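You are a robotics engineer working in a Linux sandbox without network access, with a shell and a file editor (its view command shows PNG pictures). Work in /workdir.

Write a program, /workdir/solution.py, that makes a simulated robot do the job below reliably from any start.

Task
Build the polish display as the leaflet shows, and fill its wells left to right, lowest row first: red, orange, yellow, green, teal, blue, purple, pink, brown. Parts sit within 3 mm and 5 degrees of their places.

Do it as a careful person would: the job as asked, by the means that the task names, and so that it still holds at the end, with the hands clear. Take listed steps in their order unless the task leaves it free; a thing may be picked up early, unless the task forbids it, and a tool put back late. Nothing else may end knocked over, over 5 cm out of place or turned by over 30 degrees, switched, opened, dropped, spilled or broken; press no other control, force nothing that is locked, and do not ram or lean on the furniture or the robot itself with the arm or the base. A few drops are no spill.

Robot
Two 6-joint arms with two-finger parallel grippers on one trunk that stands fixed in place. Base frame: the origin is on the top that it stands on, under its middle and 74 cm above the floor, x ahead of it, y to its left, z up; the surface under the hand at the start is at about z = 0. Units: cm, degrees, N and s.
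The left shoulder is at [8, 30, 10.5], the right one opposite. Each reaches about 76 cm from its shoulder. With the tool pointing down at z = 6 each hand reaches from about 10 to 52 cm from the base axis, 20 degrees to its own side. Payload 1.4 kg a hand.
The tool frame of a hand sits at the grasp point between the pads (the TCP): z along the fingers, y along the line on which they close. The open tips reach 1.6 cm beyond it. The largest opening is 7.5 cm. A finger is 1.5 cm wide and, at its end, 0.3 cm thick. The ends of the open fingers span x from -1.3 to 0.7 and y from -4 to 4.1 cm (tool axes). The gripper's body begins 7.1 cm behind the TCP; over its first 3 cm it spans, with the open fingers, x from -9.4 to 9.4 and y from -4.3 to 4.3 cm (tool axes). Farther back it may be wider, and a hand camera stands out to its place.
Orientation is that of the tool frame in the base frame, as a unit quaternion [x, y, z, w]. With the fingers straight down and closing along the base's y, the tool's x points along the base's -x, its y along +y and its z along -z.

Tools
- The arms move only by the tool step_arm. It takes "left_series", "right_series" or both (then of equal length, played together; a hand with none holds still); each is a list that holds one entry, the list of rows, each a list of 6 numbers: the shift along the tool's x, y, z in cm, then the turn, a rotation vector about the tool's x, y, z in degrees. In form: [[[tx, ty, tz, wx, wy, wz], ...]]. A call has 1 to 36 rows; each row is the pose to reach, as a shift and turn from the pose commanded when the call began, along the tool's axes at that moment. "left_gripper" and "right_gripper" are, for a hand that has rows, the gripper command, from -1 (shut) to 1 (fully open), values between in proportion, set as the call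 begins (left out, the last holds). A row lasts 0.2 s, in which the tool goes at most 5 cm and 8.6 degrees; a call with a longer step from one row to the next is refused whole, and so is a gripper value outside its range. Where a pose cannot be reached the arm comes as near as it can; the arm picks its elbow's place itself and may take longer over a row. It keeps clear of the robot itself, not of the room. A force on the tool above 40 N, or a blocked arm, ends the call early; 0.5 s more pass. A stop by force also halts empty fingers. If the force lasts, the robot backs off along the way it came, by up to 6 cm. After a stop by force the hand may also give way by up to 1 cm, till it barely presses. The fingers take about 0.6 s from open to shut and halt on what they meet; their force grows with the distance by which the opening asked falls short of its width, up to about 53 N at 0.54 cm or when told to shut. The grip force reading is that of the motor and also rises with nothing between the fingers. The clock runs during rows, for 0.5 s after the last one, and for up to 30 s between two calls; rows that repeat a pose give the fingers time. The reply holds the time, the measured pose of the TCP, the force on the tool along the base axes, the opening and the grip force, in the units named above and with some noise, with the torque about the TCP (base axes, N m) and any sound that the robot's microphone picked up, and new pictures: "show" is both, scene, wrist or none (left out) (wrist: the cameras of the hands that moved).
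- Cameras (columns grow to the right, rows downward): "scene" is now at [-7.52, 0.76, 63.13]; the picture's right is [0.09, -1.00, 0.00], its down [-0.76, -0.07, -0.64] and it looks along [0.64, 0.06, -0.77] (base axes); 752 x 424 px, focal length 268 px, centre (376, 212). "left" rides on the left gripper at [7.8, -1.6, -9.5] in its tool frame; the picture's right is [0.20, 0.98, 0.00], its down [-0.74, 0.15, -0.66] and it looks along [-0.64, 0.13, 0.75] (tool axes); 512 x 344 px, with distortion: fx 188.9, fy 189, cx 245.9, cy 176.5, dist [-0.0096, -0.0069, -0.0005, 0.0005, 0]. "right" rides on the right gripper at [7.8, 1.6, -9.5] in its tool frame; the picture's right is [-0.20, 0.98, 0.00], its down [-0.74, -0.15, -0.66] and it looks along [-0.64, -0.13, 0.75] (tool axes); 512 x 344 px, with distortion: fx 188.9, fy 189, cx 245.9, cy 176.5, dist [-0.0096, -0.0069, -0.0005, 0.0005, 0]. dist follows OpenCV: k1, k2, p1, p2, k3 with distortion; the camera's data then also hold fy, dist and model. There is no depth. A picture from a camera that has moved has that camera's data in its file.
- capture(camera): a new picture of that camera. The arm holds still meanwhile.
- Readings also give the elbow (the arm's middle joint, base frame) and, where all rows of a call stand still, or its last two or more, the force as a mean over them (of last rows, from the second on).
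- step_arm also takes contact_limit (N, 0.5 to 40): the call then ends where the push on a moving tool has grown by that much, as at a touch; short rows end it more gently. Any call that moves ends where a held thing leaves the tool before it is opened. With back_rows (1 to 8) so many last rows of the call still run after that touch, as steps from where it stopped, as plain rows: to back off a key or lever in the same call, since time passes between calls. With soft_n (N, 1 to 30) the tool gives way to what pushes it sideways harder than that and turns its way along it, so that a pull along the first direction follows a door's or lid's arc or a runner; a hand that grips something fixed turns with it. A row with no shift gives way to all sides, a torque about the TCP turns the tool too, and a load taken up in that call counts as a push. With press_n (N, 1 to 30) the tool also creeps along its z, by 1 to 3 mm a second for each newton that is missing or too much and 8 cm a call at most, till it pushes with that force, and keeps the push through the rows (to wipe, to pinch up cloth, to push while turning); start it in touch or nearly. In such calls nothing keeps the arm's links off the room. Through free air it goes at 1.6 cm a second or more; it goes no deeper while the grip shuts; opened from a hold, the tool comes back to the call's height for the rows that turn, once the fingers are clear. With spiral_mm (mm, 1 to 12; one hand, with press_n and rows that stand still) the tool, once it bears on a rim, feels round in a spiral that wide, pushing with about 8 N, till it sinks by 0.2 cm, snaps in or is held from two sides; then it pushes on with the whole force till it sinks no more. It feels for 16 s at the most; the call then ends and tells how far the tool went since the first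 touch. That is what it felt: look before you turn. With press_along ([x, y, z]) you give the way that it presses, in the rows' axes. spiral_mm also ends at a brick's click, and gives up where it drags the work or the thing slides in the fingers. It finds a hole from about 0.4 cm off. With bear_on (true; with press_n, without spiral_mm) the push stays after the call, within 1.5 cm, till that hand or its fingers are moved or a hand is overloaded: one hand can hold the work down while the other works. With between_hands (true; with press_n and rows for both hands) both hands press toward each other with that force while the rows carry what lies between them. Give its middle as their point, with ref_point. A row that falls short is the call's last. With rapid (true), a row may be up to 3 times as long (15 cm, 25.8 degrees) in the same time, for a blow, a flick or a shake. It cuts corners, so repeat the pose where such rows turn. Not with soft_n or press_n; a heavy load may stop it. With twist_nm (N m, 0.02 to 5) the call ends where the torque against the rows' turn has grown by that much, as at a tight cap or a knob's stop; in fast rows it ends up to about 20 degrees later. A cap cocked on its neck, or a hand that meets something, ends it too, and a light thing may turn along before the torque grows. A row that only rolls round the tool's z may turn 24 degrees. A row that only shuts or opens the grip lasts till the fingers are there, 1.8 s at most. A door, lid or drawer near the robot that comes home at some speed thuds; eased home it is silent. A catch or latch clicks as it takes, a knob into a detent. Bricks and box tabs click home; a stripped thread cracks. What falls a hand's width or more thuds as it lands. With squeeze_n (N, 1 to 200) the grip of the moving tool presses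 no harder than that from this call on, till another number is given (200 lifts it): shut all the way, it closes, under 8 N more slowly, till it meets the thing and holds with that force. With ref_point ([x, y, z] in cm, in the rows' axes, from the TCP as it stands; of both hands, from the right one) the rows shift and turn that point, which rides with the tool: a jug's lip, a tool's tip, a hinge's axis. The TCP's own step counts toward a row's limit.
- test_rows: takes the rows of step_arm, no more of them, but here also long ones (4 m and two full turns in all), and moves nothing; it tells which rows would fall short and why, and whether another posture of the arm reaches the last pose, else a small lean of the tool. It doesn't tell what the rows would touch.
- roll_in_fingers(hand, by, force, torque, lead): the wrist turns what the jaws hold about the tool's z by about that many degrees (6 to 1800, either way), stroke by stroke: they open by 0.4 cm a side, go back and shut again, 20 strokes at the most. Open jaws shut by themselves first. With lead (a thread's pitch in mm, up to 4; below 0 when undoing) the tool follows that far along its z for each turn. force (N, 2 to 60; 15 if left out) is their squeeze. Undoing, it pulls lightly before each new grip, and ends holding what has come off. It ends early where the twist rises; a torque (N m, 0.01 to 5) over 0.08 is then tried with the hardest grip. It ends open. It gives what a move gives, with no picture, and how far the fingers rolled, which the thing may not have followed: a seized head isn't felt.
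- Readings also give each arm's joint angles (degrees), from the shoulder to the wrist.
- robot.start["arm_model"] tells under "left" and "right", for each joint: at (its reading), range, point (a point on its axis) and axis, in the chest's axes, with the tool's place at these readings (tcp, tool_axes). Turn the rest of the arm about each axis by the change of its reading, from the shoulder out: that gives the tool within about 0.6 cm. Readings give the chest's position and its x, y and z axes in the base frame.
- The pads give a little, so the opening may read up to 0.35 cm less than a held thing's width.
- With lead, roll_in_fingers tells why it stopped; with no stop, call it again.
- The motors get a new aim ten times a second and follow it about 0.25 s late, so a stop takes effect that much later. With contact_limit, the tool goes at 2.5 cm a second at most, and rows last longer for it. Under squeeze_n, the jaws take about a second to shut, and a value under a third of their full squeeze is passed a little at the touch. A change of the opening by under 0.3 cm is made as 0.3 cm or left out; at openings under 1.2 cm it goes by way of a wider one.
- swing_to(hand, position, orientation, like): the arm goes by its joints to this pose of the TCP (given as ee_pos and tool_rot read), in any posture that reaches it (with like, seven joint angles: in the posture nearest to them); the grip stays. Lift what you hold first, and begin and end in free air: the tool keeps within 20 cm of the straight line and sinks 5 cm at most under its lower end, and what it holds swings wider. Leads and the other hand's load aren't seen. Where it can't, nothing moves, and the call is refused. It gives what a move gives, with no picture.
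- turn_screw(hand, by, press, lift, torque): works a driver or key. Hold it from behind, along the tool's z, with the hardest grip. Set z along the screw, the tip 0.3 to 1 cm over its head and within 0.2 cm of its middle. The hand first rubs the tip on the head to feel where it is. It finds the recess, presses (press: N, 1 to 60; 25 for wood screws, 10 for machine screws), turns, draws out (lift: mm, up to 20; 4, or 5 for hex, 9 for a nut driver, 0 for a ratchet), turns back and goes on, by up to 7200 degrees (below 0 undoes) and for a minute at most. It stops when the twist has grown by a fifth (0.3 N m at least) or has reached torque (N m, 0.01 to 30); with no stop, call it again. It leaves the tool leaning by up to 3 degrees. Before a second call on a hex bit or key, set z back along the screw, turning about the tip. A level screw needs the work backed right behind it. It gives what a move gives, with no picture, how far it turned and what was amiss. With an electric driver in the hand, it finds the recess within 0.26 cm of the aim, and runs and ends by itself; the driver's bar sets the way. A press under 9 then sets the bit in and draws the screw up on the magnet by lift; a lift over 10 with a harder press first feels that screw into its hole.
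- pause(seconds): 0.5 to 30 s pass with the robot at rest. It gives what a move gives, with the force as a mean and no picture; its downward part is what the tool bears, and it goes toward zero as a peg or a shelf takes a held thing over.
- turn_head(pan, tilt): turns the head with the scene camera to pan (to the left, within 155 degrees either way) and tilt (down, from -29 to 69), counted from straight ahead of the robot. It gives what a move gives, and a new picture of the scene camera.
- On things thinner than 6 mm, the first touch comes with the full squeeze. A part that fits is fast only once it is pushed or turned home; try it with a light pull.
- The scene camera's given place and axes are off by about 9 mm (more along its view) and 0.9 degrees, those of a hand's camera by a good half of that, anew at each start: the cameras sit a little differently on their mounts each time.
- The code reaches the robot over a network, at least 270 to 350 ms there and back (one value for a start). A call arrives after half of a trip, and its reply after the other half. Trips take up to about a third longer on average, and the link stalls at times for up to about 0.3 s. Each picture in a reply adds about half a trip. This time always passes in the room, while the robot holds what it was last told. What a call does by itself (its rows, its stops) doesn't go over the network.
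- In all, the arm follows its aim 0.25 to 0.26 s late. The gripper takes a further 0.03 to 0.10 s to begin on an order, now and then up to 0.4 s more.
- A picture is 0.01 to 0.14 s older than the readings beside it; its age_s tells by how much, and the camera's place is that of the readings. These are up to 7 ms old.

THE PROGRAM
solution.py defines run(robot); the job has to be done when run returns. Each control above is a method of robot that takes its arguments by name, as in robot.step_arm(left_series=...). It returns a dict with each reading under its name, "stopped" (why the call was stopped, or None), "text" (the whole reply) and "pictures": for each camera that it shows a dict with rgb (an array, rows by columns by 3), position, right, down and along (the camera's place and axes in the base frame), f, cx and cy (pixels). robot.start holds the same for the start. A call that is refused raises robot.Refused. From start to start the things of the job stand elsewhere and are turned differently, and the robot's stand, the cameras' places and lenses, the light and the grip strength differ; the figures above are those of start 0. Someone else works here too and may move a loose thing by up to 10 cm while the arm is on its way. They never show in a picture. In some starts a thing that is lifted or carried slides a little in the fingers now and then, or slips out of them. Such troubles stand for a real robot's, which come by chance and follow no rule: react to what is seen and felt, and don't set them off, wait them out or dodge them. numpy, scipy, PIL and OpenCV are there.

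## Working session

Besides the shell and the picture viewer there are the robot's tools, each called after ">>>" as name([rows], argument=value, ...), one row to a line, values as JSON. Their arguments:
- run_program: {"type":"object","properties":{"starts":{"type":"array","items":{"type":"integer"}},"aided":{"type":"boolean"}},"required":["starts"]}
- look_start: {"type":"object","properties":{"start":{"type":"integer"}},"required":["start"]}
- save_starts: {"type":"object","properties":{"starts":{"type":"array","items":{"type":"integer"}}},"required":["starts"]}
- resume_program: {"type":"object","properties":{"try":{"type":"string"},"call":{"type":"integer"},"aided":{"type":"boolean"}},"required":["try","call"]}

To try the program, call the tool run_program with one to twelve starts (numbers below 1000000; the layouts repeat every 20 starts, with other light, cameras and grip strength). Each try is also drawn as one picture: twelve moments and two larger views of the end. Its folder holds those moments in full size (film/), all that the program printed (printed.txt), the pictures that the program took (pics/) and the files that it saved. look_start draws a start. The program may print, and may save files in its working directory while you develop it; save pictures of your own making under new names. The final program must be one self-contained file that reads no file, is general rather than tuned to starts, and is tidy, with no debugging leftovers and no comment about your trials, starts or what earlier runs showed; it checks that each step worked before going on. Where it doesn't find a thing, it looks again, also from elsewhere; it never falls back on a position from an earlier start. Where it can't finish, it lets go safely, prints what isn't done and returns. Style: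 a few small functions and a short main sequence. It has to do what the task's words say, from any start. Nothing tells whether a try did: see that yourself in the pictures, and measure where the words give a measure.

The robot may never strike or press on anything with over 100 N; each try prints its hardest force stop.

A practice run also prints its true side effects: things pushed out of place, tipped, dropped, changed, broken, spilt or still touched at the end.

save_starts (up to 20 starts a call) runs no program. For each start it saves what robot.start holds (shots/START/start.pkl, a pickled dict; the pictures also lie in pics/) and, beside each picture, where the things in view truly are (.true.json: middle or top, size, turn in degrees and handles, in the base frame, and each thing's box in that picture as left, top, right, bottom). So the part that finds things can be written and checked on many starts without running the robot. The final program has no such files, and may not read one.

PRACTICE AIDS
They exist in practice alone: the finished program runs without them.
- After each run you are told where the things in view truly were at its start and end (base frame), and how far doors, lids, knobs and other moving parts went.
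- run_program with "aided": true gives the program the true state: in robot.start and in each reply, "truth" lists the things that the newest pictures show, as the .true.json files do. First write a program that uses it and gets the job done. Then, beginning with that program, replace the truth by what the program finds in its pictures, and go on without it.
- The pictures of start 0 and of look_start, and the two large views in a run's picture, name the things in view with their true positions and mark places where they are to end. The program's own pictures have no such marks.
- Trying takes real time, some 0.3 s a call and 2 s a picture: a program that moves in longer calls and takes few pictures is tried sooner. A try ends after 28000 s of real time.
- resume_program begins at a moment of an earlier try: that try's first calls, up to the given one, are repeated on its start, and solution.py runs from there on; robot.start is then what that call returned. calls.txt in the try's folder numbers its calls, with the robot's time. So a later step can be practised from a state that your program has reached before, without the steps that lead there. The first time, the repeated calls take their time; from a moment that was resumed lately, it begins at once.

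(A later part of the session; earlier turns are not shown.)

```bash
cd /workdir && cat dev/src/50_robot.py dev/src/60_plan.py
```

```text
# ---------------------------------------------------------------- the robot and what it sees

UNCHARTED = {PANELS: box((24, 60), (-70, 80), (0, 21)), BOTTLES: box((17, 60), (-70, 80), (0, 6))}  # where unfound ones may stand
SEEN = .45  # the share of a thing's edges that must be found
# The sudden moves that a thing may make: in the fingers, and on the table for the foot and for a loose thing.
SLIDES = spread(.3, 3), spread((.9, .03, .9), (.5, 10, .5))
PUSHES = {False: [spread((.7, .7, .02), (0, 0, 2.5))], True: [spread(.5, (2, 2, 4)), spread((1.8, 1.8, .1), (0, 0, 10))]}


def moved_edges(edges, T):
    return np.c_[apply(T, edges[:, :3]), edges[:, 3:6] @ T[:3, :3].T, edges[:, 6:9] @ T[:3, :3].T, edges[:, 9]]


class Trouble(Exception):
    """A step that didn't work."""


class Arm(Hand):
    def __init__(self, world, name, side):
        super().__init__(world.ground, side)
        self.world, self.name, self.held, self.grip = world, name, None, None
        self.mount = Frame(self, CAMERA_MOUNT[side], spread(.38, .4))
        self.camera = Frame(self.mount, np.eye(4), spread(0, 0))
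        self.read(world.robot.start)
        self.command, self.free_moves, self.pressing, self.aligned = self.reading, 1, False, False

    def read(self, reply):
        self.take(pose(Rotation.from_quat(reply[self.name + '_tool_rot']).as_matrix(), reply[self.name + '_ee_pos']))
        self.opening = reply[self.name + '_width']
        if self.held and self.opening < self.grip['width'] - .55:
            self.held.reset(self.world.ground, NOWHERE, spread(0, 0))
            self.world.lose(self.release())

    def bodies(self, frames, opening):
        return hand_bodies(frames[6], opening, self.side) + [(body, frames[k]) for k, body in LINK_BODIES.items()]

    def solids(self, joints=None, opening=None):
        return np.vstack([body.planes @ inv(T) for body, T in self.bodies(self.frames(joints), opening or self.opening)])

    def hold(self, thing, grip):
        """Notes that the pads have shut on a thing, which lines it up with them."""
        thing.attach(self)
        self.held, self.grip, flat, thing.handled = thing, grip, grip['flat'], True
        thing.loosen(spread((.05, .4, .05), (4, .7, 4) if flat else 2.5), self.pose())
        self.filter.tie(self, thing, grip['pose'], np.diag(spread((9, .04, 9), (.6, 90, .6) if flat else 90) ** 2))

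    def release(self):
        thing, self.held = self.held, None
        if thing.parent is self:
            thing.attach(self.world.ground)
        return thing

    def step(self, readings, pressing, options):
        """One call of step_arm through poses as the motors read them; tells whether it got through."""
        rows, held = [(to_step(inv(self.command) @ T) / spread(1, 1)).tolist() for T in readings], self.held
        reply = self.world.take(self.world.robot.step_arm(**{self.name + '_series': [rows]}, **options))
        through = not reply['stopped'] and gap(readings[-1], self.reading)[0] < 1.5
        if pressing or self.pressing:
            # An arm that presses on something bends by more than its motors tell.
            self.shake(np.zeros(6), 4 if pressing else 1)
        moved, self.command, self.pressing = readings[-1] is not self.command, readings[-1], pressing
        if not through:
            self.command, self.free_moves = self.reading, 0
        elif moved and not pressing:
            # The tool comes to rest a little off its command, and differently each time.
            self.free_moves += 1
            self.command = self.command @ to_pose(to_step(inv(self.command) @ self.reading) * max(.2, 1 / self.free_moves))
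        if held and not self.held:
            raise Trouble(f'the {held.name} slipped out of the fingers')
        return through

    def play(self, joints, pressing=False, **options):
        """Takes the arm through true joint angles; tells whether it got through."""
        keys = [self.command, *self.readings_at(joints)]
        readings = [T for pair in zip(keys, keys[1:]) for T in between(*pair, 4.5, 8)]
        return all(self.step(readings[first:first + 36], pressing, options) for first in range(0, len(readings), 36))

    def follow(self, tools, **options):
        """Takes the tool through true poses."""
        return self.play(self.solve(np.array(tools)), **options)

    def move(self, tool, **options):
        """Takes the tool straight to a true pose."""
        return self.follow(between(self.pose(), tool), **options)

    def gripper(self, opening):
        return {self.name + '_gripper': float(np.clip(2 * opening / FULL_OPENING - 1, -1, 1))}

    def set_opening(self, opening):
        self.step([self.command] * 2, self.pressing, self.gripper(opening))


class World:
    def __init__(self, robot):
        self.robot, self.filter, self.things, self.surveying, self.stale = robot, Filter(), [], False, True
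        self.ground, self.neck = Known(self.filter), Known(self.filter)
        self.furniture = [planes(corners(POLE))]
        self.head = Frame(self.neck, np.eye(4), spread((.5, .5, .8), .6))
        self.left, self.right = self.arms = Arm(self, 'left', 1), Arm(self, 'right', -1)
        self.take(robot.start)

    def add(self, name, kind, *tones):
        self.things.append(Thing(self.ground, name, kind, tones))
        return self.things[-1]

    def found(self):
        return [thing for thing in self.things if thing.found]

    def lose(self, thing):
        thing.found, thing.hint, self.stale = False, thing.middle() if thing.middle()[2] > -9 else None, True

    def take(self, reply):
        """Takes in the readings and pictures of a reply."""
        self.pictures = {}
        for arm in self.arms:
            if arm.name + '_ee_pos' in reply:
                arm.read(reply)
        for arm in self.arms:
            if arm.name in reply['pictures']:
                arm.camera.reset(arm.mount, np.eye(4), spread(.02, .07))
                own = grown(np.delete(arm.solids(), CAMERA_SOLIDS, 0), .1)
                solids = np.vstack([own, grown(self.other(arm).solids(), .4)])
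                self.pictures[arm] = arm.lens = Picture(reply['pictures'][arm.name], arm.camera, solids)
        if 'scene' in reply['pictures']:
            data = reply['pictures']['scene']
            self.neck.place = pose(Rotation.from_matrix(np.c_[data['right'], data['down'], data['along']]).as_matrix(), data['position'])
            self.pictures[self.head] = Picture(data, self.head, grown(np.vstack([arm.solids() for arm in self.arms]), 1))
        return reply

    def other(self, arm):
        return self.right if arm is self.left else self.left

    def solids(self, without=(), floor=TRAY_TOP):
        """The table, the furniture and the things that no hand holds."""
        skip = (*without, *(arm.held for arm in self.arms))
        table = planes(corners(box(400, 400, (-30, floor))))
        walls = [planes(corners(wall) + self.foot.middle()) for wall in WALLS if self.foot.found]
        unfound = {thing.kind for thing in self.things if not thing.found and self.surveying and self.foot.found}
        zones = [planes(corners(zone)) for kind, zone in UNCHARTED.items() if kind in unfound]
        return np.vstack([[table] + walls + zones + self.furniture] + [thing.solids() for thing in self.things if thing not in skip])

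    def fit(self, picture, frame, edges, tones, least=SEEN):
        """Finds edges that ride on a frame in the picture and corrects the estimate; gives the share found."""
        if len(edges) < 15:
            return 0
        guess, derivative, covariance = self.filter.relation(frame, picture.camera)
        share, information, vector, _ = EdgeFit(picture, edges, tones, guess, covariance).best()
        if share > least:
            # However many edges there are, shading leaves a bias of some tenths of a pixel, and more where many are missing.
            middle = edges[:, :3].mean(0)
            bias = norm(apply(guess, middle)) * (.2 + 2.5 * max(0, .8 - share)) / picture.focal[0]
            lever = adjoint(shift(*middle))
            floor = lever @ np.diag(spread(bias, bias / norm(edges[:, :3].std(0)) / DEG) ** 2) @ lever.T
            soften = inv(np.eye(6) + information @ floor)
            self.filter.correct(derivative, soften @ information, soften @ vector)
        return share

    def edges_in_view(self, picture, thing):
        T, camera = thing.pose(), picture.camera.pose()
        edges = seen_edges(thing.shape, apply(inv(T), camera[:3, 3]))
        edges = edges[picture.contains(apply(inv(camera) @ T, edges[:, :3]))]
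        others = [grown(other.solids(), .1 if other.parent is self.ground else -.05) for other in self.found() if other is not thing]
        return edges[~hidden(camera[:3, 3], apply(T, edges[:, :3]), np.vstack(others + [picture.robot()]))] if len(edges) else edges

    def views(self, things):
        """Each thing's edges in each of the newest pictures, those that show most clearly first."""
        views = [(picture, thing, self.edges_in_view(picture, thing)) for picture in self.pictures.values() for thing in things]
        return sorted((view for view in views if len(view[2]) >= 15), key=lambda view: -len(view[2]) * (.2 if view[1] is self.foot else 1))

    def match(self, things):
        """Fits things to the newest pictures; gives the share of their edges that were found, and how many should show."""
        views = self.views(things)
        count = sum(len(edges) for _, _, edges in views)
        return sum(self.fit(picture, thing, edges, thing.tones) * len(edges) for picture, thing, edges in views) / (count + 8), count

    def track(self, thing, riders=(), good=.7):
        """Like match(), for a thing that may have been pushed aside, with what rides on it, or have slid in the fingers."""
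        before = self.filter.save()
        (share, count), best, margin = self.match([thing, *riders]), self.filter.save(), .1
        axes, jumps = (thing.parent.pose(), SLIDES) if thing.parent in self.arms else (shift(*thing.middle()), PUSHES[thing.kind.loose])
        for jump in jumps:
            self.filter.restore(before)
            if share >= good or count < 30:
                break
            fits = [EdgeFit(picture, moved_edges(edges, inv(thing.pose()) @ part.pose()), part.tones, inv(picture.camera.pose()) @ thing.pose(), None)
                    for picture, part, edges in self.views([thing, *riders])]
            for step in likely_steps(fits, thing.doubt(jump, axes))[:2] if fits else ():
                self.filter.restore(before)
                thing.loosen(np.minimum(jump, spread(.3, 3)), axes)
                thing.nudge(step)
                moved = self.match([thing, *riders])
                if moved[0] > max(share + margin, .5):
                    (share, count), best, margin = moved, self.filter.save(), 0
        self.filter.restore(best)
        return share, count

    def observe(self, target=None):
        """Fits the display and a target to the newest pictures, or with no target all things."""
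        if self.foot.found:
            self.track(self.foot, [part for part in self.display()[1:] if part is not target], .55)
        if target:
            return self.track(target)
        for thing in self.found():
            if thing.kind.loose and thing.seat is None:
                share, count = self.track(thing, good=.5)
                if share < .2 and count > 60 and thing.parent is self.ground:
                    self.lose(thing)

    def look(self, arms, target=None):
        """Takes pictures with the hands' cameras, once the arms have come to rest, and observes."""
        self.take(self.robot.step_arm(**{arm.name + '_series': [[[0.] * 6] * 2] for arm in arms}, show='wrist'))
        return self.observe(target)

    def display(self):
        """The foot and the parts on it, but for the bottles."""
        return [self.foot] + [thing for thing in self.things if thing.seat is not None and thing.kind is not BOTTLES]

    def calibrate(self, arm):
        """Finds how the hand's camera sits, from the open fingers in its newest picture."""
        return self.fit(self.pictures[arm], arm, finger_edges(arm.opening), ('black',), .8)


# ---------------------------------------------------------------- planning

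REST = {side: np.array([20. * side, -25, -15, -35, 0, 0]) for side in (1, -1)}


def distances(points, solids):
    """How far points lie outside solids, at least; solids are (..., 6, 4) and points (..., n, 3)."""
    return (points @ np.swapaxes(solids[..., :3], -1, -2) + solids[..., None, :, 3]).max(-1)


def clearance(bodies, solids, enough=3.):
    """For bodies, each with an array of poses, the room left to the solids at each pose."""
    room = np.full(len(bodies[0][1]), float(enough))
    for body, poses in bodies:
        points, radii = body.balls[:, :3], body.balls[:, 3]
        middle = points.mean(0)
        rough = distances(poses[:, :3] @ np.r_[middle, 1], solids) - (norm(points - middle, axis=1) + radii).max()
        solid, at = np.nonzero(rough < np.minimum(room, enough))
        for i in range(0, len(at), 500):
            near = (solids[solid[i:i + 500]] @ poses[at[i:i + 500]]).astype(np.float32)
            fine = (near @ np.c_[points, np.ones(len(points))].T.astype(np.float32)).max(1) - radii
            np.minimum.at(room, at[i:i + 500], fine.min(1))
    return room


def room_at(arm, joints, solids, opening, load=None, enough=3.):
    """The room that an arm has at a series of joint angles, to solids and to itself; load is a shape and its pose in the hand."""
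    frames = arm.frames(joints)
    bodies = arm.bodies(frames, opening) + ([(load[0], frames[6] @ load[1])] if load else [])
    room = clearance(bodies[:4] + bodies[5:], solids, enough)
    for k in (0, 1):
        ends = [(body, inv(frames[k]) @ T) for body, T in bodies[:4] + bodies[7:]]
        room = np.minimum(room, 3 * (clearance(ends, LINK_BODIES[k].planes, 1 + enough / 3) - 1))
    return room


def surroundings(arm, floor=TRAY_TOP):
    """All that an arm must keep clear of as things stand."""
    other = arm.world.other(arm)
    return np.vstack([arm.world.solids(floor=floor), other.solids()] + ([other.held.solids()] if other.held else []))


def obstacles(arm, without=(), floor=TRAY_TOP):
    """All that an arm must keep clear of once the other has made way."""
    return np.vstack([arm.world.solids(without, floor), arm.world.other(arm).solids(REST[-arm.side], FULL_OPENING)])


def load_of(arm):
    return arm.held and (arm.held.shape, arm.held.local)


def sweep(arm, start, goal, cm):
    """Joint angles from start to goal, in steps in which no part of the hand goes much farther than cm."""
    tools = arm.frames(np.linspace(start, goal, 7))[6]
    tips = apply(tools, [(0, 0, 8), (9, 0, -10), (-9, 0, -10), (0, 10, 0)])
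    return np.linspace(start, goal, int(6 * norm(np.diff(tips, axis=0), axis=-1).max() / cm) + 2)


def find_route(arm, goal, opening, margin):
    """Joint angles between which the arm can go straight, from where it is to the goal; None if none are found."""
    start, solids, load = arm.true_joints(), surroundings(arm), load_of(arm)
    ends = np.array([start, goal])
    end_room, end_places = room_at(arm, ends, solids, opening, load), arm.frames(ends)[6][:, :3, 3]

    def is_free(a, b):
        joints = sweep(arm, a, b, 1.6)
        away = norm(arm.frames(joints)[6][:, None, :3, 3] - end_places, axis=-1)
        need = np.minimum(margin, (end_room - .25 + .12 * away).min(1))
        return all((room_at(arm, joints[k::3], solids, opening, load, margin) >= need[k::3]).all() for k in range(min(3, len(joints))))

    def shorten(route):
        last = next(k for k in range(len(route) - 1, 0, -1) if k == 1 or is_free(route[0], route[k]))
        return [route[0]] + (shorten(route[last:]) if last < len(route) - 1 else [route[-1]])

    if end_room[1] < -.2:
        return None
    if is_free(start, goal):
        return [start, goal]
    trees = [[start]], [[goal]]
    for attempt in range(400):
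        own, other = trees[attempt % 2], trees[1 - attempt % 2]
        branch = own[RANDOM.integers(len(own))]
        tool = arm.frames(branch[-1])[6]
        if attempt % 6 < 4:
            via = arm.solve(shift(*RANDOM.normal((-2, 0, 6), 4)) @ tool @ to_pose(RANDOM.normal(size=6) * spread(0, 12) - (0, 0, 2, 0, 0, 0)))
        else:
            via = branch[-1] + RANDOM.uniform(0, .6) * (other[0][0] - branch[-1]) + RANDOM.normal((0, -8, -12, 0, 0, 0), 12)
        if arm.joint_room(via) > 2 and is_free(branch[-1], via):
            own.append(branch + [via])
            for partner in sorted(other, key=lambda b: norm(b[-1] - via))[:2]:
                if is_free(via, partner[-1]):
                    return shorten((own[-1] + partner[::-1])[::-1 if attempt % 2 else 1])
    return None


def make_way(arm, solids):
    """Sends an idle arm to its rest if it is near solids."""
    if not arm.held and room_at(arm, arm.true_joints()[None], solids, arm.opening, enough=4)[0] < 3.9:
        travel(arm, REST[arm.side])


def travel(arm, goal, opening=None):
    """Takes the arm through free air to true joint angles."""
    if arm.joint_room(goal) < 0:
        raise Trouble(f'out of reach for the {arm.name} arm')
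    widest = max(arm.opening, opening or 0)
    route = find_route(arm, goal, widest, 2.5) or find_route(arm, goal, widest, 1.2)
    if not route:
        raise Trouble(f'no free way for the {arm.name} arm')
    for a, b in zip(route, route[1:]):
        share = np.linspace(0, 1, len(sweep(arm, a, b, 3.)) + int(np.abs(b - a).max() / 10) + 1)[1:, None]
        if not arm.play(a + (b - a) * (share + share * share * (3 - 2 * share)) / 2, **arm.gripper(opening) if opening else {}):
            raise Trouble(f'the {arm.name} arm was stopped on its way')


def view_doubt(arm, joints, targets, solids, point):
    """How unsure one picture from these joint angles would leave things near a point; targets are shapes with their poses."""
    camera, lens = arm.frames(joints)[6] @ CAMERA_MOUNT[arm.side], arm.lens
    solids = np.vstack([solids, grown(np.delete(arm.solids(joints), CAMERA_SOLIDS, 0), .6)])
    doubt = 0
    for shape, T in targets:
        edges = seen_edges(shape, apply(inv(T), camera[:3, 3]))[::2]
        edges = edges[lens.contains(apply(inv(camera) @ T, edges[:, :3]), 20)]
        others = [other.planes @ inv(U) for other, U in targets if U is not T]
        edges = edges[~hidden(camera[:3, 3], apply(T, edges[:, :3]), np.vstack([solids] + [grown(o, -.05) for o in others]))]
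        _, normals, derivative = EdgeFit(lens, edges, (), inv(camera) @ T, None).lay(np.zeros(6))
        rows = np.einsum('ni,nij->nj', normals, derivative) @ adjoint(shift(*apply(inv(T), point)))
        doubt += np.diag(inv(rows.T @ rows + np.diag(spread(.5, 3) ** -2.))) @ (1, 1, 1, 20, 20, 20)
    return doubt


def viewpoints(arm, point, near, far, n=4000):
    """Random joint angles at which the hand's camera has a point in the part of its picture that the hand leaves free."""
    way = unit(RANDOM.normal(size=(n, 3)))
    way[:, 2] = -np.abs(way[:, 2])
    right = unit(np.cross(Z, way) + RANDOM.normal(size=(n, 3)) * .4)
    down = unit(np.cross(way, right))
    cameras = shift(*(point - way * RANDOM.uniform(near, far, (n, 1))).T)
    cameras[:, :3, :3] = np.stack([np.cross(down, way), down, way], -1)
    cameras = cameras @ turn(Y, RANDOM.uniform(-25, 25, n)) @ turn(X, RANDOM.uniform(-32, -15, n))
    joints = arm.solve(cameras @ inv(CAMERA_MOUNT[arm.side]))
    return joints[arm.joint_room(joints) > 4]


def find_view(arm, targets, point, solids):
    """The joint angles from which the hand's camera best sees shapes at their poses, near a point; None if there are none."""
    joints = np.vstack([arm.true_joints(), viewpoints(arm, point, 15, 45)])
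    blocking = np.vstack([solids] + [shape.planes @ inv(T) for shape, T in targets])
    joints = joints[room_at(arm, joints, blocking, arm.opening, enough=3.) > 2.9][:60]
    return min(joints, default=None, key=lambda q: view_doubt(arm, q, targets, solids, point) * (1 + norm(q - arm.true_joints()) / 300))
```

```bash
cd /workdir && cat dev/src/65_grips.py dev/src/70_skills.py
```

```text
# ---------------------------------------------------------------- choosing grips

APPROACH = shift(z=-np.array([0, 2, 3.5, 6, 9]))  # the way between a grip and its stand-off
FINGER_GAP, RELEASE_GAP = .7, .35


def within_reach(arm, series, needed):
    """Series of tool poses, each cut short, after the needed ones, where the arm reaches no farther."""
    for k in range(needed, series.shape[-3]):
        reached = arm.joint_room(arm.solve(series[..., k, :, :])) > 5
        series[..., k, :, :] = np.where(reached[..., None, None], series[..., k, :, :], series[..., k - 1, :, :])
    return series


def approach(arm, tools):
    return within_reach(arm, tools[..., None, :, :] @ APPROACH, 3)


def lift(arm, tools, heights=(2.6, 4)):
    return within_reach(arm, shift(z=np.array(heights)) @ tools[..., None, :, :], 1)


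def strain(arm, tools, openings, solids, least=.15, degrees=3.):
    """The cost of candidates, each a series of tool poses; infinite where one is out of reach or has too little room."""
    joints = arm.solve(tools)
    openings, slack = np.broadcast_to(openings, joints.shape[:2]), arm.joint_room(joints).min(1)
    room = np.where(slack > degrees, 1.5, -9.)
    for k in range(tools.shape[1]):
        ok = room > least
        if ok.any():
            room[ok] = np.minimum(room[ok], room_at(arm, joints[ok, k], solids, openings[ok, k], enough=1.5))
    twist = ((joints[:, 0, 4:] / 80) ** 2).sum(1)
    return np.where(room > least, .6 / np.maximum(room - least + .3, .3) + 8 / np.maximum(slack, 3) + twist, np.inf)


def picking_costs(arm, thing, grips):
    tools, openings = thing.pose() @ grips['pose'], grips['width'] + 2 * FINGER_GAP
    way = approach(arm, tools)
    cost = strain(arm, way, openings[:, None], obstacles(arm, floor=min(TRAY_TOP, thing.lowest()) + .1))
    ok = cost < np.inf
    cost[ok] += strain(arm, lift(arm, tools[ok]), grips['width'][ok, None], obstacles(arm, [thing])) / 4
    # Better a long approach, and fingers that stay above the trays.
    cost -= 3 * clearance(hand_bodies(tools, openings, arm.side), planes(corners(box(400, 400, (-9, TRAY_TOP))))[None], .4)
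    return cost + 3 - .2 * norm(way[:, -1, :3, 3] - tools[:, :3, 3], axis=1) + grips['carrying']


def inserting_costs(arm, thing, grips, seat, allowance=0.):
    """The cost of putting a thing on its seat, for each grip and each of its ways in."""
    own = clearance(hand_bodies(grips['pose'], grips['width'] + 2 * RELEASE_GAP, arm.side), thing.shape.planes)
    ways = arm.world.foot.pose() @ seat @ thing.kind.ways
    cost = np.full((len(grips), len(ways)), np.inf)
    grip, way = np.nonzero(np.tile((own > .15 - allowance) & (grips['inserting'] < np.inf), (len(ways), 1)).T)
    for k in range(0, ways.shape[1], 3):
        reached = arm.joint_room(arm.solve(ways[way, k] @ grips['pose'][grip])) > 3 - 10 * allowance
        grip, way = grip[reached], way[reached]
    first, dipped, last = (ways[way, k] @ grips['pose'][grip] for k in (0, 4, -1))
    tools = np.concatenate([approach(arm, last), dipped[:, None], lift(arm, first, (0, 1.5))], 1)
    widths = grips['width'][grip, None] + np.r_[[2 * RELEASE_GAP] * len(APPROACH), 0, 0, 0]
    cost[grip, way] = strain(arm, tools, widths, obstacles(arm, [thing]), thing.kind.room - allowance, 3 - 10 * allowance)
    return cost + grips['inserting'][:, None]


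def find_handover(giver, held, thing, costs):
    """Where the giver, with the grip held, can pass a thing to the other hand in one of the cheapest of its grips.
    Gives the giver's joint angles and the other hand's grip."""
    world, taker = giver.world, giver.world.other(giver)
    order = np.argsort(costs)[:min(300, np.isfinite(costs).sum())]
    grips, costs, room = thing.kind.grips[order], costs[order], 1.5
    for back, retreat in ((0, 0), (2, 0), (4.5, 0), (9, 0), (0, 2), (0, 4.5)) if len(order) else ():
        bodies = hand_bodies(held['pose'] @ shift(z=-retreat), held['width'] + (2 * FINGER_GAP if back == 0 else 0), giver.side)
        solids = np.vstack([body.planes @ inv(T) for body, T in bodies] + [thing.shape.planes] * (retreat == 0))
        bodies = hand_bodies(grips['pose'] @ shift(z=-back), grips['width'] + (2 * FINGER_GAP if retreat == 0 else 0), taker.side)
        room = np.minimum(room, clearance(bodies, solids, 1.5))
    if not np.any(room > .35) or not len(order):
        return None
    grips, costs = grips[room > .35][:60], (costs + .6 / np.maximum(room, .1))[room > .35][:60]
    tools = shift(*RANDOM.uniform((16, -14, 12), (40, 14, 34), (5000, 3)).T)
    tools[:, :3, :3] = Rotation.from_quat(RANDOM.normal(size=(5000, 4))).as_matrix()
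    tools = tools[giver.joint_room(giver.solve(tools)) > 8][:500]
    places = tools @ inv(held['pose'])
    slack = np.minimum(taker.joint_room(taker.solve(places[:, None] @ grips['pose'])), giver.joint_room(giver.solve(tools))[:, None])
    total = np.where(slack > 8, costs + 10 / np.maximum(slack, 8) + .04 * tools[:, 2:3, 3], np.inf)
    total[clearance([(thing.shape, places)], world.solids([thing])) < 2.9] = np.inf
    best = np.argsort(total, axis=None)[:min(400, np.isfinite(total).sum())]
    where, which = np.unravel_index(best, total.shape)
    takes, widths = places[where, None] @ grips['pose'][which, None] @ APPROACH, grips['width'][which, None] + 2 * FINGER_GAP
    free = strain(giver, tools[where, None] @ APPROACH[::4], held['width'] + 2 * FINGER_GAP, world.solids([thing]), 1.4)
    free += strain(taker, takes, widths, world.solids([thing]), 1.4)
    for k in np.flatnonzero(free < np.inf)[:40]:
        joints = giver.solve(tools[where[k]])
        if strain(taker, takes[k:k + 1], widths[k], giver.solids(joints, held['width']), .3)[0] < np.inf:
            return joints, grips[which[k]]
    return None


def plan_handover(giver, held, thing, inserting, twice=True):
    """A handover after which the thing can be put in, or else can be handed back so that it can."""
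    taker = giver.world.other(giver)
    plan = find_handover(giver, held, thing, inserting[taker])
    for _ in range(6 if twice and not plan else 0):
        via = find_handover(giver, held, thing, thing.kind.grips['carrying'] + RANDOM.uniform(0, 4, len(thing.kind.grips)))
        if via and find_handover(taker, via[1], thing, inserting[giver]):
            return via
    return plan


def inserting_table(world, thing, seat):
    return {arm: inserting_costs(arm, thing, thing.kind.grips, seat).min(1) for arm in world.arms}


def plan_pick(world, thing, seat):
    """The arm and the grip with which to pick a thing up; where it can, the same that put it in."""
    grips, inserting = thing.kind.grips, inserting_table(world, thing, seat)
    picking = np.array([picking_costs(arm, thing, grips) for arm in world.arms])
    picking += RANDOM.uniform(0, .05 + .5 * thing.misses, picking.shape)
    total = picking + [inserting[arm] for arm in world.arms]
    if total.min() < np.inf:
        side, index = np.unravel_index(total.argmin(), total.shape)
        return world.arms[side], grips[index]
    best = np.argsort(picking, axis=None)[:np.isfinite(picking).sum()]
    for twice, candidates in ((False, best[:150]), (True, best[:30:3])):
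        for side, index in zip(*np.unravel_index(candidates, picking.shape)):
            if plan_handover(world.arms[side], grips[index], thing, inserting, twice):
                return world.arms[side], grips[index]
    raise Trouble(f'no grip fits the {thing.name}')


# ---------------------------------------------------------------- handling the parts

def creep(arm, tool, thing):
    """Takes the open hand straight to a pose at a thing, if the way is free, and stops at a touch."""
    joints = arm.solve(np.array(between(arm.pose(), tool)))
    solids = surroundings(arm, min(TRAY_TOP, thing.lowest()))
    room = room_at(arm, np.vstack([arm.true_joints(), joints]), solids, arm.opening)
    if arm.joint_room(joints).min() < 0 or room.min() < min(room[0], 0) - .1:
        raise Trouble(f'that grip no longer fits the {thing.name}')
    if not arm.play(joints, contact_limit=12):
        raise Trouble(f'the fingers met something at the {thing.name}')


def close_in(arm, thing, grip):
    """Brings the open fingers round a thing, checking on the way that it is still there, and shuts them."""
    world, way = arm.world, arm.solve(approach(arm, thing.pose() @ grip['pose']))
    is_held = thing.parent in world.arms
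    make_way(world.other(arm), np.vstack([arm.solids(joints) for joints in way[::4]]))
    travel(arm, way[-1], grip['width'] + 2 * FINGER_GAP)
    stand_off = arm.pose()
    try:
        for step in range(5):
            share, count = world.look(world.arms if is_held else [arm], thing)
            if share < .35 and count > 30 and not is_held:
                world.lose(thing)
                raise Trouble(f'the {thing.name} is not where it was')
            tool = thing.pose() @ grip['pose']
            if step == 4 or gap(arm.pose(), tool)[0] < .15:
                break
            creep(arm, tool @ APPROACH[0 if step else 2], thing)
        arm.set_opening(0)
        if not -.45 < arm.opening - grip['width'] < .25:
            arm.set_opening(max(arm.opening, grip['width']) + 2 * FINGER_GAP)
            raise Trouble(f'the fingers missed the {thing.name}')
    except Trouble:
        arm.move(stand_off)
        raise


def pick(thing, arm, grip):
    close_in(arm, thing, grip)
    if thing.kind is PANELS and thing.pose()[2, 2] > .9 and not thing.handled:
        arm.world.furniture.append(planes(apply(thing.pose(), corners(RACK))))
    arm.hold(thing, grip)
    if not arm.move(lift(arm, arm.pose())[-1]):
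        raise Trouble(f'the {thing.name} is stuck')


def let_go(arm, room):
    arm.release()
    arm.set_opening(arm.grip['width'] + 2 * room)
    arm.move(approach(arm, arm.pose())[-1])


def put_down(arm, n=3000):
    """Lays the held thing on a free spot in front of the foot."""
    world, thing = arm.world, arm.held
    spots = world.foot.pose() @ shift(*RANDOM.uniform((-25, -8, 0), (-12, 8, 0), (n, 3)).T) @ turn(Z, RANDOM.uniform(0, 360, n))
    places = spots @ np.array(thing.kind.rests)[RANDOM.integers(len(thing.kind.rests), size=n)]
    tools = places[clearance([(thing.shape, places)], obstacles(arm, floor=-9)) > 1] @ inv(thing.local)
    cost = strain(arm, np.concatenate([approach(arm, tools), lift(arm, tools)], 1), arm.opening + 2 * FINGER_GAP, obstacles(arm, floor=0), 0)
    if not np.isfinite(cost).any():
        raise Trouble(f'no room to put the {thing.name} down')
    travel(world.other(arm), REST[-arm.side])
    travel(arm, arm.solve(lift(arm, tools[cost.argmin()])[-1]))
    arm.move(shift(z=-.3) @ tools[cost.argmin()], contact_limit=10)
    let_go(arm, FINGER_GAP)


def hand_over(giver, joints, grip):
    thing, taker = giver.held, giver.world.other(giver)
    make_way(taker, np.vstack([giver.solids(joints), thing.shape.planes @ inv(giver.frames(joints)[6] @ thing.local)]))
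    travel(giver, joints)
    close_in(taker, thing, grip)
    taker.hold(thing, grip)
    let_go(giver, FINGER_GAP)


def site(world, seat):
    """Where a seat is now: the display sways a little, so it goes by the parts that carry the seat."""
    seated = world.display()[1:]
    carriers = [thing for thing in seated if thing.kind is SHELVES and norm(thing.seat[[0, 2], 3] - seat[[0, 2], 3]) < 1]
    carriers = carriers or [thing for thing in seated if thing.kind is PANELS and seat[2, 3] > FOOT_TOP]
    offsets = [apply(thing.local @ inv(thing.seat), seat[:3, 3]) - seat[:3, 3] for thing in carriers]
    return world.foot.pose() @ shift(*np.mean(offsets or [(0, 0, 0)], axis=0)) @ seat


def misfit(world, thing, seat):
    """How far a thing's underside is off a seat, sideways and upward, and by how many degrees it is turned."""
    errors = inv(site(world, seat)) @ thing.pose() @ turn(Z, np.arange(0, 360, thing.kind.span))
    error = errors[errors[:, 0, 0].argmax()]
    base = corners(thing.shape.bounds)[::2]
    moves = apply(error, base) - base
    return norm(moves[:, :2], axis=1).max(), moves[:, 2].max(), gap(error, np.eye(4))[1]


def watch(arm, thing, place, keep_clear):
    """Brings an idle arm's camera to where it sees a thing at a place, and the display."""
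    world = arm.world
    marks = sorted(world.display()[1:], key=lambda part: norm(part.middle() - place[:3, 3]))[:2] or [world.foot]
    targets = [(thing.shape, place)] + [(t.shape, t.pose()) for t in marks]
    view = find_view(arm, targets, place[:3, 3], np.vstack([world.solids(marks + [thing]), grown(keep_clear, .5)]))
    if view is not None:
        travel(arm, view)


def line_up(arm, seat, way):
    """Brings the held thing to the beginning of a way into a seat, under the eyes of both hands."""
    world, thing = arm.world, arm.held
    first, dipped, last = site(world, seat) @ way[[0, 4, -1]]
    hover = arm.solve(lift(arm, first @ inv(thing.local), (0, 1.5))[-1])
    swept = np.vstack([arm.solids(hover), arm.solids(arm.solve(last @ inv(thing.local)))])
    make_way(world.other(arm), np.vstack([swept, thing.shape.planes @ inv(first)]))
    travel(arm, hover)
    watch(world.other(arm), thing, dipped, swept)
    thing.loosen(spread((.2, .03, .2), (.5, 2, .5)), arm.pose())
    for step in range(5):
        world.look(world.arms, thing)
        tool = site(world, seat) @ way[0] @ inv(thing.local)
        if step == 4 or step and gap(arm.pose(), tool)[0] < .13:
            break
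        arm.move(tool)


def insert(arm, seat, way):
    """Works the held thing into its seat, and lets go once it is in."""
    world, thing = arm.world, arm.held
    line_up(arm, seat, way)
    nudge = shift(*RANDOM.normal(size=2) * min(.1, .05 * thing.misses))
    arm.follow(site(world, seat) @ nudge @ way[1:] @ inv(thing.local), pressing=True, contact_limit=25)
    for part in world.display()[1:]:
        part.loosen(spread((0, .1, 0), (.5, 0, 0)) if part.kind is PANELS else spread((0, .15, 0), 0))
    thing.loosen(spread((.15, .03, .15), (1, 2.5, 1)), arm.pose())
    world.look(world.arms, thing)
    sideways, upward, _ = misfit(world, thing, seat)
    if sideways > .35 or upward > .55 + max(0, way[-1, 2, 3]):
        arm.move(shift(z=3.5) @ arm.pose())
        raise Trouble(f'the {thing.name} did not go in')
    let_go(arm, RELEASE_GAP)
    for part in world.display()[1:]:
        part.reset(world.foot, part.seat, seated_doubt(part))
    confirm(world, thing, seat)


def confirm(world, thing, seat):
    """Checks that a thing sits on its seat, and takes it to be there from now on."""
    thing.seat = None
    thing.reset(world.foot, seat, spread(.2, 1.5))
    for arm in (None, *world.arms):
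        if arm:
            watch(arm, thing, thing.pose(), world.other(arm).solids())
        seen = world.look(world.arms, thing)[0] > SEEN
        sideways, upward, degrees = misfit(world, thing, seat)
        if seen and max(sideways, upward) < .28 and degrees < 4:
            thing.seat = seat
            return thing.reset(world.foot, seat, seated_doubt(thing))
    thing.attach(world.ground)
    if not seen:
        world.lose(thing)
    raise Trouble(f'the {thing.name} does not sit right')


def seated_doubt(thing):
    return spread((.03, .03, .02), (.3, .05, .15)) if thing.kind is PANELS else spread((.04, .04 + .005 * thing.seat[2, 3], .02), .3)


def advance(world, thing, seat):
    """Takes the next step toward getting a thing on its seat."""
    arm = thing.parent
    if arm not in world.arms:
        return pick(thing, *plan_pick(world, thing, seat))
    held = np.array([arm.grip], GRIP)
    held['pose'] = inv(thing.local)
    costs = inserting_costs(arm, thing, held, seat, .2)[0]
    if costs.min() < np.inf:
        return insert(arm, seat, thing.kind.ways[(costs + RANDOM.uniform(0, thing.misses, len(costs))).argmin()])
    plan = plan_handover(arm, held[0], thing, inserting_table(world, thing, seat))
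    if plan:
        return hand_over(arm, *plan)
    put_down(arm)
    raise Trouble(f'that grip cannot bring the {thing.name} to its seat')
```

```bash
cd /workdir && cat dev/src/80_search.py dev/src/90_main.py; cat dev/x_dbg.py; cat dev/build.sh
```

```text
# ---------------------------------------------------------------- finding the parts

TABLE = box((2, 66), (-62, 76), 0)


class Evidence:
    """A picture in the tones of a thing, with NaN where the robot or a known thing could be taken for it."""

    def __init__(self, world, picture, thing):
        self.picture, camera = picture, picture.camera.pose()
        self.eye, self.to_camera = camera[:3, 3], inv(camera)
        pixels = np.stack(np.meshgrid(*(np.arange(1., n, 4) for n in picture.size)), -1)
        rays = unit(picture.rays(pixels)) @ camera[:3, :3].T
        ends = self.eye + rays * (self.eye[2] / np.maximum(-rays[:, 2:], .1))
        alike = [t for t in world.found() if t.kind is LEAFLETS or t.tones[0] in TONES or thing.tones[0] not in TONES]
        solids = np.vstack([grown(t.solids(), .2) for t in alike] + [picture.robot()])
        covered = np.concatenate([hidden(self.eye, part, solids) for part in np.array_split(ends, 10)]).reshape(pixels.shape[:2])
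        mask = cv2.resize(np.where(covered, np.nan, 0), tuple(picture.size), interpolation=cv2.INTER_NEAREST).astype(np.float32)
        mask[[0, -1]] = mask[:, [0, -1]] = np.nan
        self.images = [cv2.GaussianBlur(np.maximum(picture.tone(tone), .25), (0, 0), .8) + mask for tone in thing.tones]
        self.near_tone = cv2.dilate(np.nan_to_num(self.images[0]), np.ones((7, 7))) - (.85 if thing.tones[0] == 'white' else .6)

    def has_tone(self, points):
        return sample(self.near_tone, self.picture.project(apply(self.to_camera, points))) > 0

    def contrast(self, poses, edges, reach):
        """For each pose of a shape, how clearly its tones end at its edges, from -1 to 1, and the share of them in view."""
        place, face1, face2, radius, tone, is_rim = edges[:, :3], edges[:, 6:9], edges[:, 9:12], edges[:, 12:13], edges[:, 13], edges[:, 14:15]
        eyes = np.einsum('nji,nj->ni', poses[:, :3, :3], self.eye - poses[:, :3, 3])
        facing1, facing2 = (eyes @ face.T - (place * face).sum(1) - norm(eyes, axis=1)[:, None] * edges[:, 15] for face in (face1, face2))
        shows = np.where(is_rim.T, facing1 > 0, facing1 * facing2 < 0)
        out = np.where(is_rim, face2, .75 * (face1 + face2))
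        inner, outer = (self.picture.project(apply(self.to_camera @ poses, place + (radius + s * reach) * out)) for s in (-1, 1))
        steps = np.choose(tone.astype(int), [sample(image, inner) - sample(image, outer) for image in self.images])
        total = shows.sum(1) + 1
        return (np.tanh(4 * np.nan_to_num(steps)) * shows).sum(1) / total, (shows & ~np.isnan(steps)).sum(1) / total


def likeliest_pose(views, thing):
    """The pose on the table at which a thing matches the evidence best."""
    kind, edges = thing.kind, thing.shape.edges
    rests = np.array(kind.rests if thing.handled or kind is BOTTLES else kind.rests[:1])
    yaw, top = (180, TRAY_TOP) if kind.loose else (25, 0)

    def poses(guesses):
        return shift(*guesses.T[:3]) @ turn(Z, guesses[:, 3]) @ rests[guesses[:, 4].astype(int)]

    def scores(guesses, reach, count):
        some, places = edges[RANDOM.permutation(len(edges))[:count]], poses(guesses)
        clear, in_view = np.sum([view.contrast(places, some, reach) for view in views], axis=0)
        return clear / (in_view + 1) - .02 * (guesses[:, 2] - top / 2) ** 2 - .02 * (guesses[:, 4] >= 1)

    batches = []
    for _ in range(20 * len(rests) if kind.loose else 8):
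        guesses = RANDOM.uniform((*TABLE[:2, 0], 0, -yaw, 0), (*TABLE[:2, 1], top, yaw, len(rests)), (20000, 5))
        cores = apply(poses(guesses), thing.shape.balls[:, :3].mean(0, keepdims=True))[:, 0]
        votes = np.sum([view.has_tone(cores) for view in views], axis=0)
        guesses = guesses[votes >= max(1, (votes.max() + 1) // 2)]
        if len(guesses):
            batches.append(guesses[np.argsort(-scores(guesses, .7, 40))[:10 if kind.loose else 30]])
    if not batches:
        return None
    guesses = np.vstack(batches)
    scatter = np.linspace(0, 1.5, 30)[:, None] * (1, 1, .5, 2 / norm(np.ptp(thing.shape.bounds[:2], axis=1)) / DEG, 0)
    for keep, reach, count in ((len(guesses), 0, 200), (120, .7, 70), (50, .6, 120), (20, .5, 200), (8, .4, 300), (4, .4, 400)):
        tries = guesses[:keep, None] + RANDOM.normal(size=(30, 5))[:30 if reach else 1] * scatter[:30 if reach else 1] * reach
        if kind is SHELVES and reach:
            tries[:, -2:] = guesses[:keep, None]
            tries[:, -2:, :2] += poses(guesses[:keep])[:, None, :2, 1] * np.array(WELL_Y[::2])[:, None]
        score = scores(tries.reshape(-1, 5), reach or .7, count).reshape(len(tries), -1)
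        order = np.argsort(-score.max(1))
        guesses = tries[order, score.argmax(1)[order]]
    return poses(guesses)[0]


def detect(world, pictures, thing):
    """Looks for a thing all over some pictures. One picture vouches for a white thing; others need two from different sides."""
    views = [Evidence(world, picture, thing) for picture in pictures]
    T = likeliest_pose(views, thing)
    if T is None:
        return
    middle, witnesses = apply(T, thing.shape.middle), []
    for view in views:
        clear, in_view = np.ravel(view.contrast(T[None], thing.shape.edges, .4))
        thing.log.append((clear, in_view))
        if clear > (.5 if thing.kind is SHELVES else .3):
            witnesses.append(view)
    if not witnesses:
        return
    thing.hint, rays = middle, unit(middle - [view.eye for view in witnesses])
    if thing.tones[0] == 'white' or (rays @ rays.T).min() < np.cos(20 * DEG):
        camera = witnesses[-1].picture.camera
        thing.reset(camera, inv(camera.pose()) @ T, spread(.6, 4))
        thing.attach(world.ground)
        loose = thing.kind.loose
        lying = thing.doubt(spread((9, 9, .5 if loose else .05), (*thing.kind.slant, 90)), shift(*middle) @ turn(Z, np.arctan2(-T[0, 1], T[1, 1]) / DEG))
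        world.filter.tie(thing, world.ground, shift(z=TRAY_TOP / 2 * loose - apply(T, thing.shape.balls[:, :3])[:, 2].min()) @ T, lying)
        thing.found = max(world.fit(view.picture, thing, world.edges_in_view(view.picture, thing), thing.tones) for view in witnesses[::-1]) > .45


def peer(arm, spot, pictures):
    """Takes a picture of a spot with a hand's camera, from above and from a new side; None if it can't get there."""
    world = arm.world
    joints = viewpoints(arm, spot, 22, 42, 8000)
    joints = joints[room_at(arm, joints, obstacles(arm), arm.opening) > 2.9]
    if arm.held or not len(joints):
        return None
    eyes = (arm.frames(joints)[6] @ CAMERA_MOUNT[arm.side])[:, :3, 3]
    rays, earlier = unit(spot - eyes), unit(spot - [picture.camera.pose()[:3, 3] for picture in pictures])
    goal = joints[(np.maximum((rays @ earlier.T).max(1), .85) + .4 * rays[:, 2] + norm(joints - REST[arm.side], axis=1) / 1500).argmin()]
    try:
        make_way(world.other(arm), arm.solids(goal))
        travel(arm, goal)
    except Trouble:
        return None
    world.look([arm], world.things)
    return world.pictures[arm]


def overview(world, pan):
    """Takes a picture with the head's camera."""
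    world.take(world.robot.turn_head(pan=pan, tilt=55))
    world.observe(world.things)
    return world.pictures[world.head]


def search_pictures(world, wanted, pictures):
    """Takes pictures from more and more places, mostly of the spots where the wanted things seem to be."""
    for arm in world.arms:
        if not arm.held:
            travel(arm, REST[arm.side])
    for pan in (20, -15, 0, 40, -35):
        if len(pictures) < 2 or not world.foot.found:
            yield overview(world, pan)
    for arm in world.arms:
        if not arm.aligned:
            arm.aligned = True
            yield peer(arm, world.foot.middle() + 8 * arm.side * Y, pictures)
    for attempt in range(12):
        hints = [thing.hint for thing in wanted if not thing.found and thing.hint is not None]
        spot = hints[attempt % len(hints)] if hints and attempt % 3 < 2 else world.foot.middle() + RANDOM.uniform((-20, -50, 2), (15, 45, 2))
        near, far = world.arms[::1 if spot[1] > 0 else -1]
        yield peer(near, spot, pictures) or peer(far, spot, pictures)


def search(world, wanted, enough=any):
    """Looks for all missing things until any, or all, of the wanted ones are found."""
    pictures, count = [], len(world.filter.blocks)
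    source = filter(None, search_pictures(world, wanted, pictures))
    while not enough(thing.found for thing in wanted) and (picture := next(source, None)):
        picture.camera = Frame(picture.camera, np.eye(4), spread(0, 0))
        picture.camera.attach(world.ground)
        pictures.append(picture)
        for thing in world.things:
            if not thing.found:
                thing.log = []
                detect(world, pictures[:2] + pictures[2:][-4:], thing)
    world.filter.truncate(count)


def survey(world):
    """Learns how the hands' cameras sit, lifts the hands out of the way and finds the parts."""
    for arm in world.arms:
        world.calibrate(arm)
    for arm in world.arms:
        arm.move(shift(0, -2 * arm.side, 6) @ arm.pose() @ turn(Y, -20))
    world.surveying = True
    search(world, world.things, all)
    world.surveying = False


# ---------------------------------------------------------------- the job

COLOURS = 'red', 'orange', 'yellow', 'green', 'teal', 'blue', 'purple', 'pink', 'brown'
TRIES = 6


def list_steps(world):
    """The leaflet's steps in their order, each as the parts that can go on a seat, and that seat on the foot."""
    world.add('leaflet', LEAFLETS, 'white')
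    world.foot = world.add('foot', FEET, 'white')
    panels = [world.add('side panel', PANELS, 'black') for _ in range(2)]
    shelves = [world.add('shelf', SHELVES, 'white') for _ in range(3)]
    rail, *rows, top = (shift(x, 0, SLOT_FLOOR + height) for _, _, height, x, _, _ in STEPS)
    wells = [row @ shift(0, y, WELL_FLOOR) for row in rows for y in WELL_Y]
    return ([(panels, shift(0, y, SLOT_FLOOR)) for y in (SLOT_Y, -SLOT_Y)] + [(shelves, row) for row in rows]
            + [([world.add('rail', RAILS, 'gold')], rail)]
            + [([world.add(colour + ' bottle', BOTTLES, colour, 'gold')], well) for colour, well in zip(COLOURS, wells)]
            + [([world.add('header', HEADERS, 'rose')], top)])


def install(world, things, seat):
    """Gets one of these things on the seat, and tries again after each trouble."""
    troubles = 0
    while not any(thing.seat is seat for thing in things):
        loose = [thing for thing in things if thing.seat is None]
        thing = loose[0]
        try:
            search(world, loose)
            thing = min(loose, key=lambda t: (not t.found, t.parent not in world.arms, t.middle()[1] + 10 * t.misses))
            if not thing.found:
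                raise Trouble(f'the {thing.name} is nowhere to be seen')
            advance(world, thing, seat)
        except (Trouble, world.robot.Refused) as trouble:
            thing.misses, troubles = thing.misses + 1, troubles + 1
            if troubles == TRIES:
                raise Trouble(trouble)
            print(f'Trying again: {trouble}.')


def clear_hands(world):
    for arm in world.arms:
        if arm.held:
            put_down(arm)
    for arm in world.arms:
        travel(arm, REST[arm.side])


def run(robot):
    world = World(robot)
    steps = list_steps(world)
    try:
        survey(world)
        for things, seat in steps:
            install(world, things, seat)
    except (Trouble, robot.Refused) as trouble:
        print(f'Giving up: {trouble}.')
    try:
        clear_hands(world)
    except (Trouble, robot.Refused) as trouble:
        print(f'The hands are not parked: {trouble}.')
    missing = [thing.name for thing in world.things if thing.kind.loose and thing.seat is None]
    print('Not in place: ' + ', '.join(missing) + '.' if missing else 'The display is built and filled.')
# ---- dev only: logging, overlays, recording
import pickle, time
np.set_printoptions(precision=2,suppress=True,linewidth=170)
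class Rec:
    """records all replies, so that they can be played again offline"""
    def __init__(s,robot): s.robot=robot; s.start=robot.start; s.Refused=robot.Refused; s.n=0; s.log=[('start',{},robot.start)]; s.truth=robot.start.get('truth') or []; s.last=robot.start
    def __getattr__(s,name):
        def call(**k):
            r=getattr(s.robot,name)(**k); s.n+=1; s.last=r
            if r.get('truth'): s.truth=r['truth']
            if r['stopped']: say('STOP',r['stopped'][:90])
            s.log.append((name,k,{a:b for a,b in r.items()} if KEEP else None)); return r
        return call
KEEP=True; W=[None]; LOGF=open('log.txt','w'); T0=time.time()
def say(*a,loud=False):
    t='[%d] '%(W[0].robot.n if W[0] else 0)+' '.join(map(str,a)); LOGF.write(t+'\n'); LOGF.flush()
    if loud: print(t)
def tru(thing):
    key={'side panel':'panel'}.get(thing.name,thing.name.split()[0]+(' gel' if thing.kind is BOTTLES else ''))
    c=[t for t in W[0].robot.truth if key in t['name']]
    if not c: return '-'
    m=thing.middle(); t=min(c,key=lambda t:norm(m-t['centre']))
    return 'T%s y%d t%d d%s t%d'%(t['centre'],t['yaw'],t['tilt'],(m-t['centre']).round(2),np.degrees(np.arccos(np.clip(thing.pose()[2,2],-1,1))))
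def st(T): return str((to_step(T)/spread(1,1)).round(2))
_fit=World.fit
def _dfit(self,picture,frame,edges,tones,least=SEEN):
    share=_fit(self,picture,frame,edges,tones,least)
    if len(edges)>=15: picture.__dict__.setdefault('marks',[]).append((getattr(frame,'name','?'),share,frame,edges))
    return share
World.fit=_dfit
def draw(p,name,flip,k=2):
    im=cv2.resize((255*(np.clip(p.rgb[...,::-1],0,255)/255.)**.75).astype(np.uint8),None,fx=k,fy=k,interpolation=cv2.INTER_CUBIC)
    for _,share,frame,edges in {m[2]:m for m in getattr(p,'marks',[])}.values():
        b=p.project(apply(inv(p.camera.pose())@frame.pose(),edges[:,:3]))
        for q in b: cv2.circle(im,tuple(int(round(v*16)) for v in np.clip((q+.5)*k-.5,-9e3,9e3)),10,(0,0,255) if share>SEEN else (255,0,255),-1,cv2.LINE_AA,4)
    if flip: im=cv2.rotate(im,cv2.ROTATE_180)
    cv2.putText(im,name,(5,22),0,.7,(0,200,0),2); cv2.imwrite('d'+name+'.jpg',im,[1,88])
def dump(w):
    for key,p in w.pictures.items():
        draw(p,'%03d_%s'%(w.robot.n,getattr(key,'name','scene')),key is not w.head)
        say('  see',getattr(key,'name','scene'),' '.join('%s %.2f'%(m[0].split()[0][:4],m[1]) for m in getattr(p,'marks',[])))
_look=World.look
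def _dlook(self,arms,things,target=None):
    r=_look(self,arms,things,target); dump(self)
    if target: say('   target',target.name,np.round(r,2),tru(target))
    return r
World.look=_dlook
_wi=World.__init__
def _dwi(self,robot): _wi(self,Rec(robot)); W[0]=self
World.__init__=_dwi
_det=detect
def detect(world,pictures,thing):
    t0=time.time(); _det(world,pictures,thing)
    say('  detect',thing.name,'FOUND '+tru(thing) if thing.found else 'hint %s'%thing.hint,' '.join('%.2f/%.2f'%v for v in getattr(thing,'log',[])),'%.1fs'%(time.time()-t0))
    if thing.found:
        for key,p in world.pictures.items(): draw(p,'%03d_%s'%(world.robot.n,getattr(key,'name','scene')),key is not world.head)
def save(): pickle.dump(W[0].robot.log,open('rec.pkl','wb'))
def gname(g): G=g['pose']; return '%s%.1f/%d@(%.1f,%.1f,%.1f)'%('' if g['flat'] else 'c',g['width'],round(np.degrees(np.arccos(np.clip(-G[2,2],-1,1)))),*G[:3,3])
def wrap(name,before,after=None):
    f=globals()[name]
    def g(*a,**k):
        if before: say(name,before(*a,**k))
        t0=time.time()
        try: r=f(*a,**k)
        except Trouble as e: say('  !!',name,e); raise
        if after: say('  ->',name,after(r,*a,**k),'%.0fs'%(time.time()-t0))
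        return r
    globals()[name]=g
if 'close_in' in globals():
    wrap('close_in',lambda arm,thing,grip:'%s %s %s'%(arm.name,thing.name,gname(grip)),lambda r,arm,thing,grip:'w %.2f err %s %s'%(arm.opening,st(inv(grip['pose'])@inv(thing.pose())@arm.pose()),tru(thing)))
    wrap('insert',lambda arm,seat,way:'%s %s'%(arm.name,arm.held.name))
    wrap('misfit',None,lambda r,world,thing,seat:'%s %s %s'%(np.round(r,2),st(inv(seat)@inv(world.foot.pose())@thing.pose()),tru(thing)))
    wrap('plan_pick',None,lambda r,*a:r[0].name+' '+gname(r[1]))
    wrap('hand_over',lambda giver,joints,grip:'%s %s'%(giver.name,joints.round(0)))
    wrap('confirm',None,lambda r,*a:'OK'); wrap('put_down',lambda arm:arm.name)
    def print(*a): say(*a,loud=False); __builtins__['print'](('[%d] '%W[0].robot.n)+' '.join(map(str,a))) if isinstance(__builtins__,dict) else __builtins__.print(('[%d] '%W[0].robot.n)+' '.join(map(str,a)))
    _run=run
    def run(robot):
        try: _run(robot)
        finally:
            print('seated',sum(t.seat is not None for t in W[0].things),'misses',sum(t.misses for t in W[0].things),'clock',W[0].robot.last.get('clock'),'real %.0f'%(time.time()-T0))
            if KEEP: save()
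#!/bin/bash
# build.sh [extra files] -> solution.py
cd /workdir; cat dev/src/*.py "$@" > solution.py; python3 -c "import ast;ast.parse(open('solution.py').read())"
```

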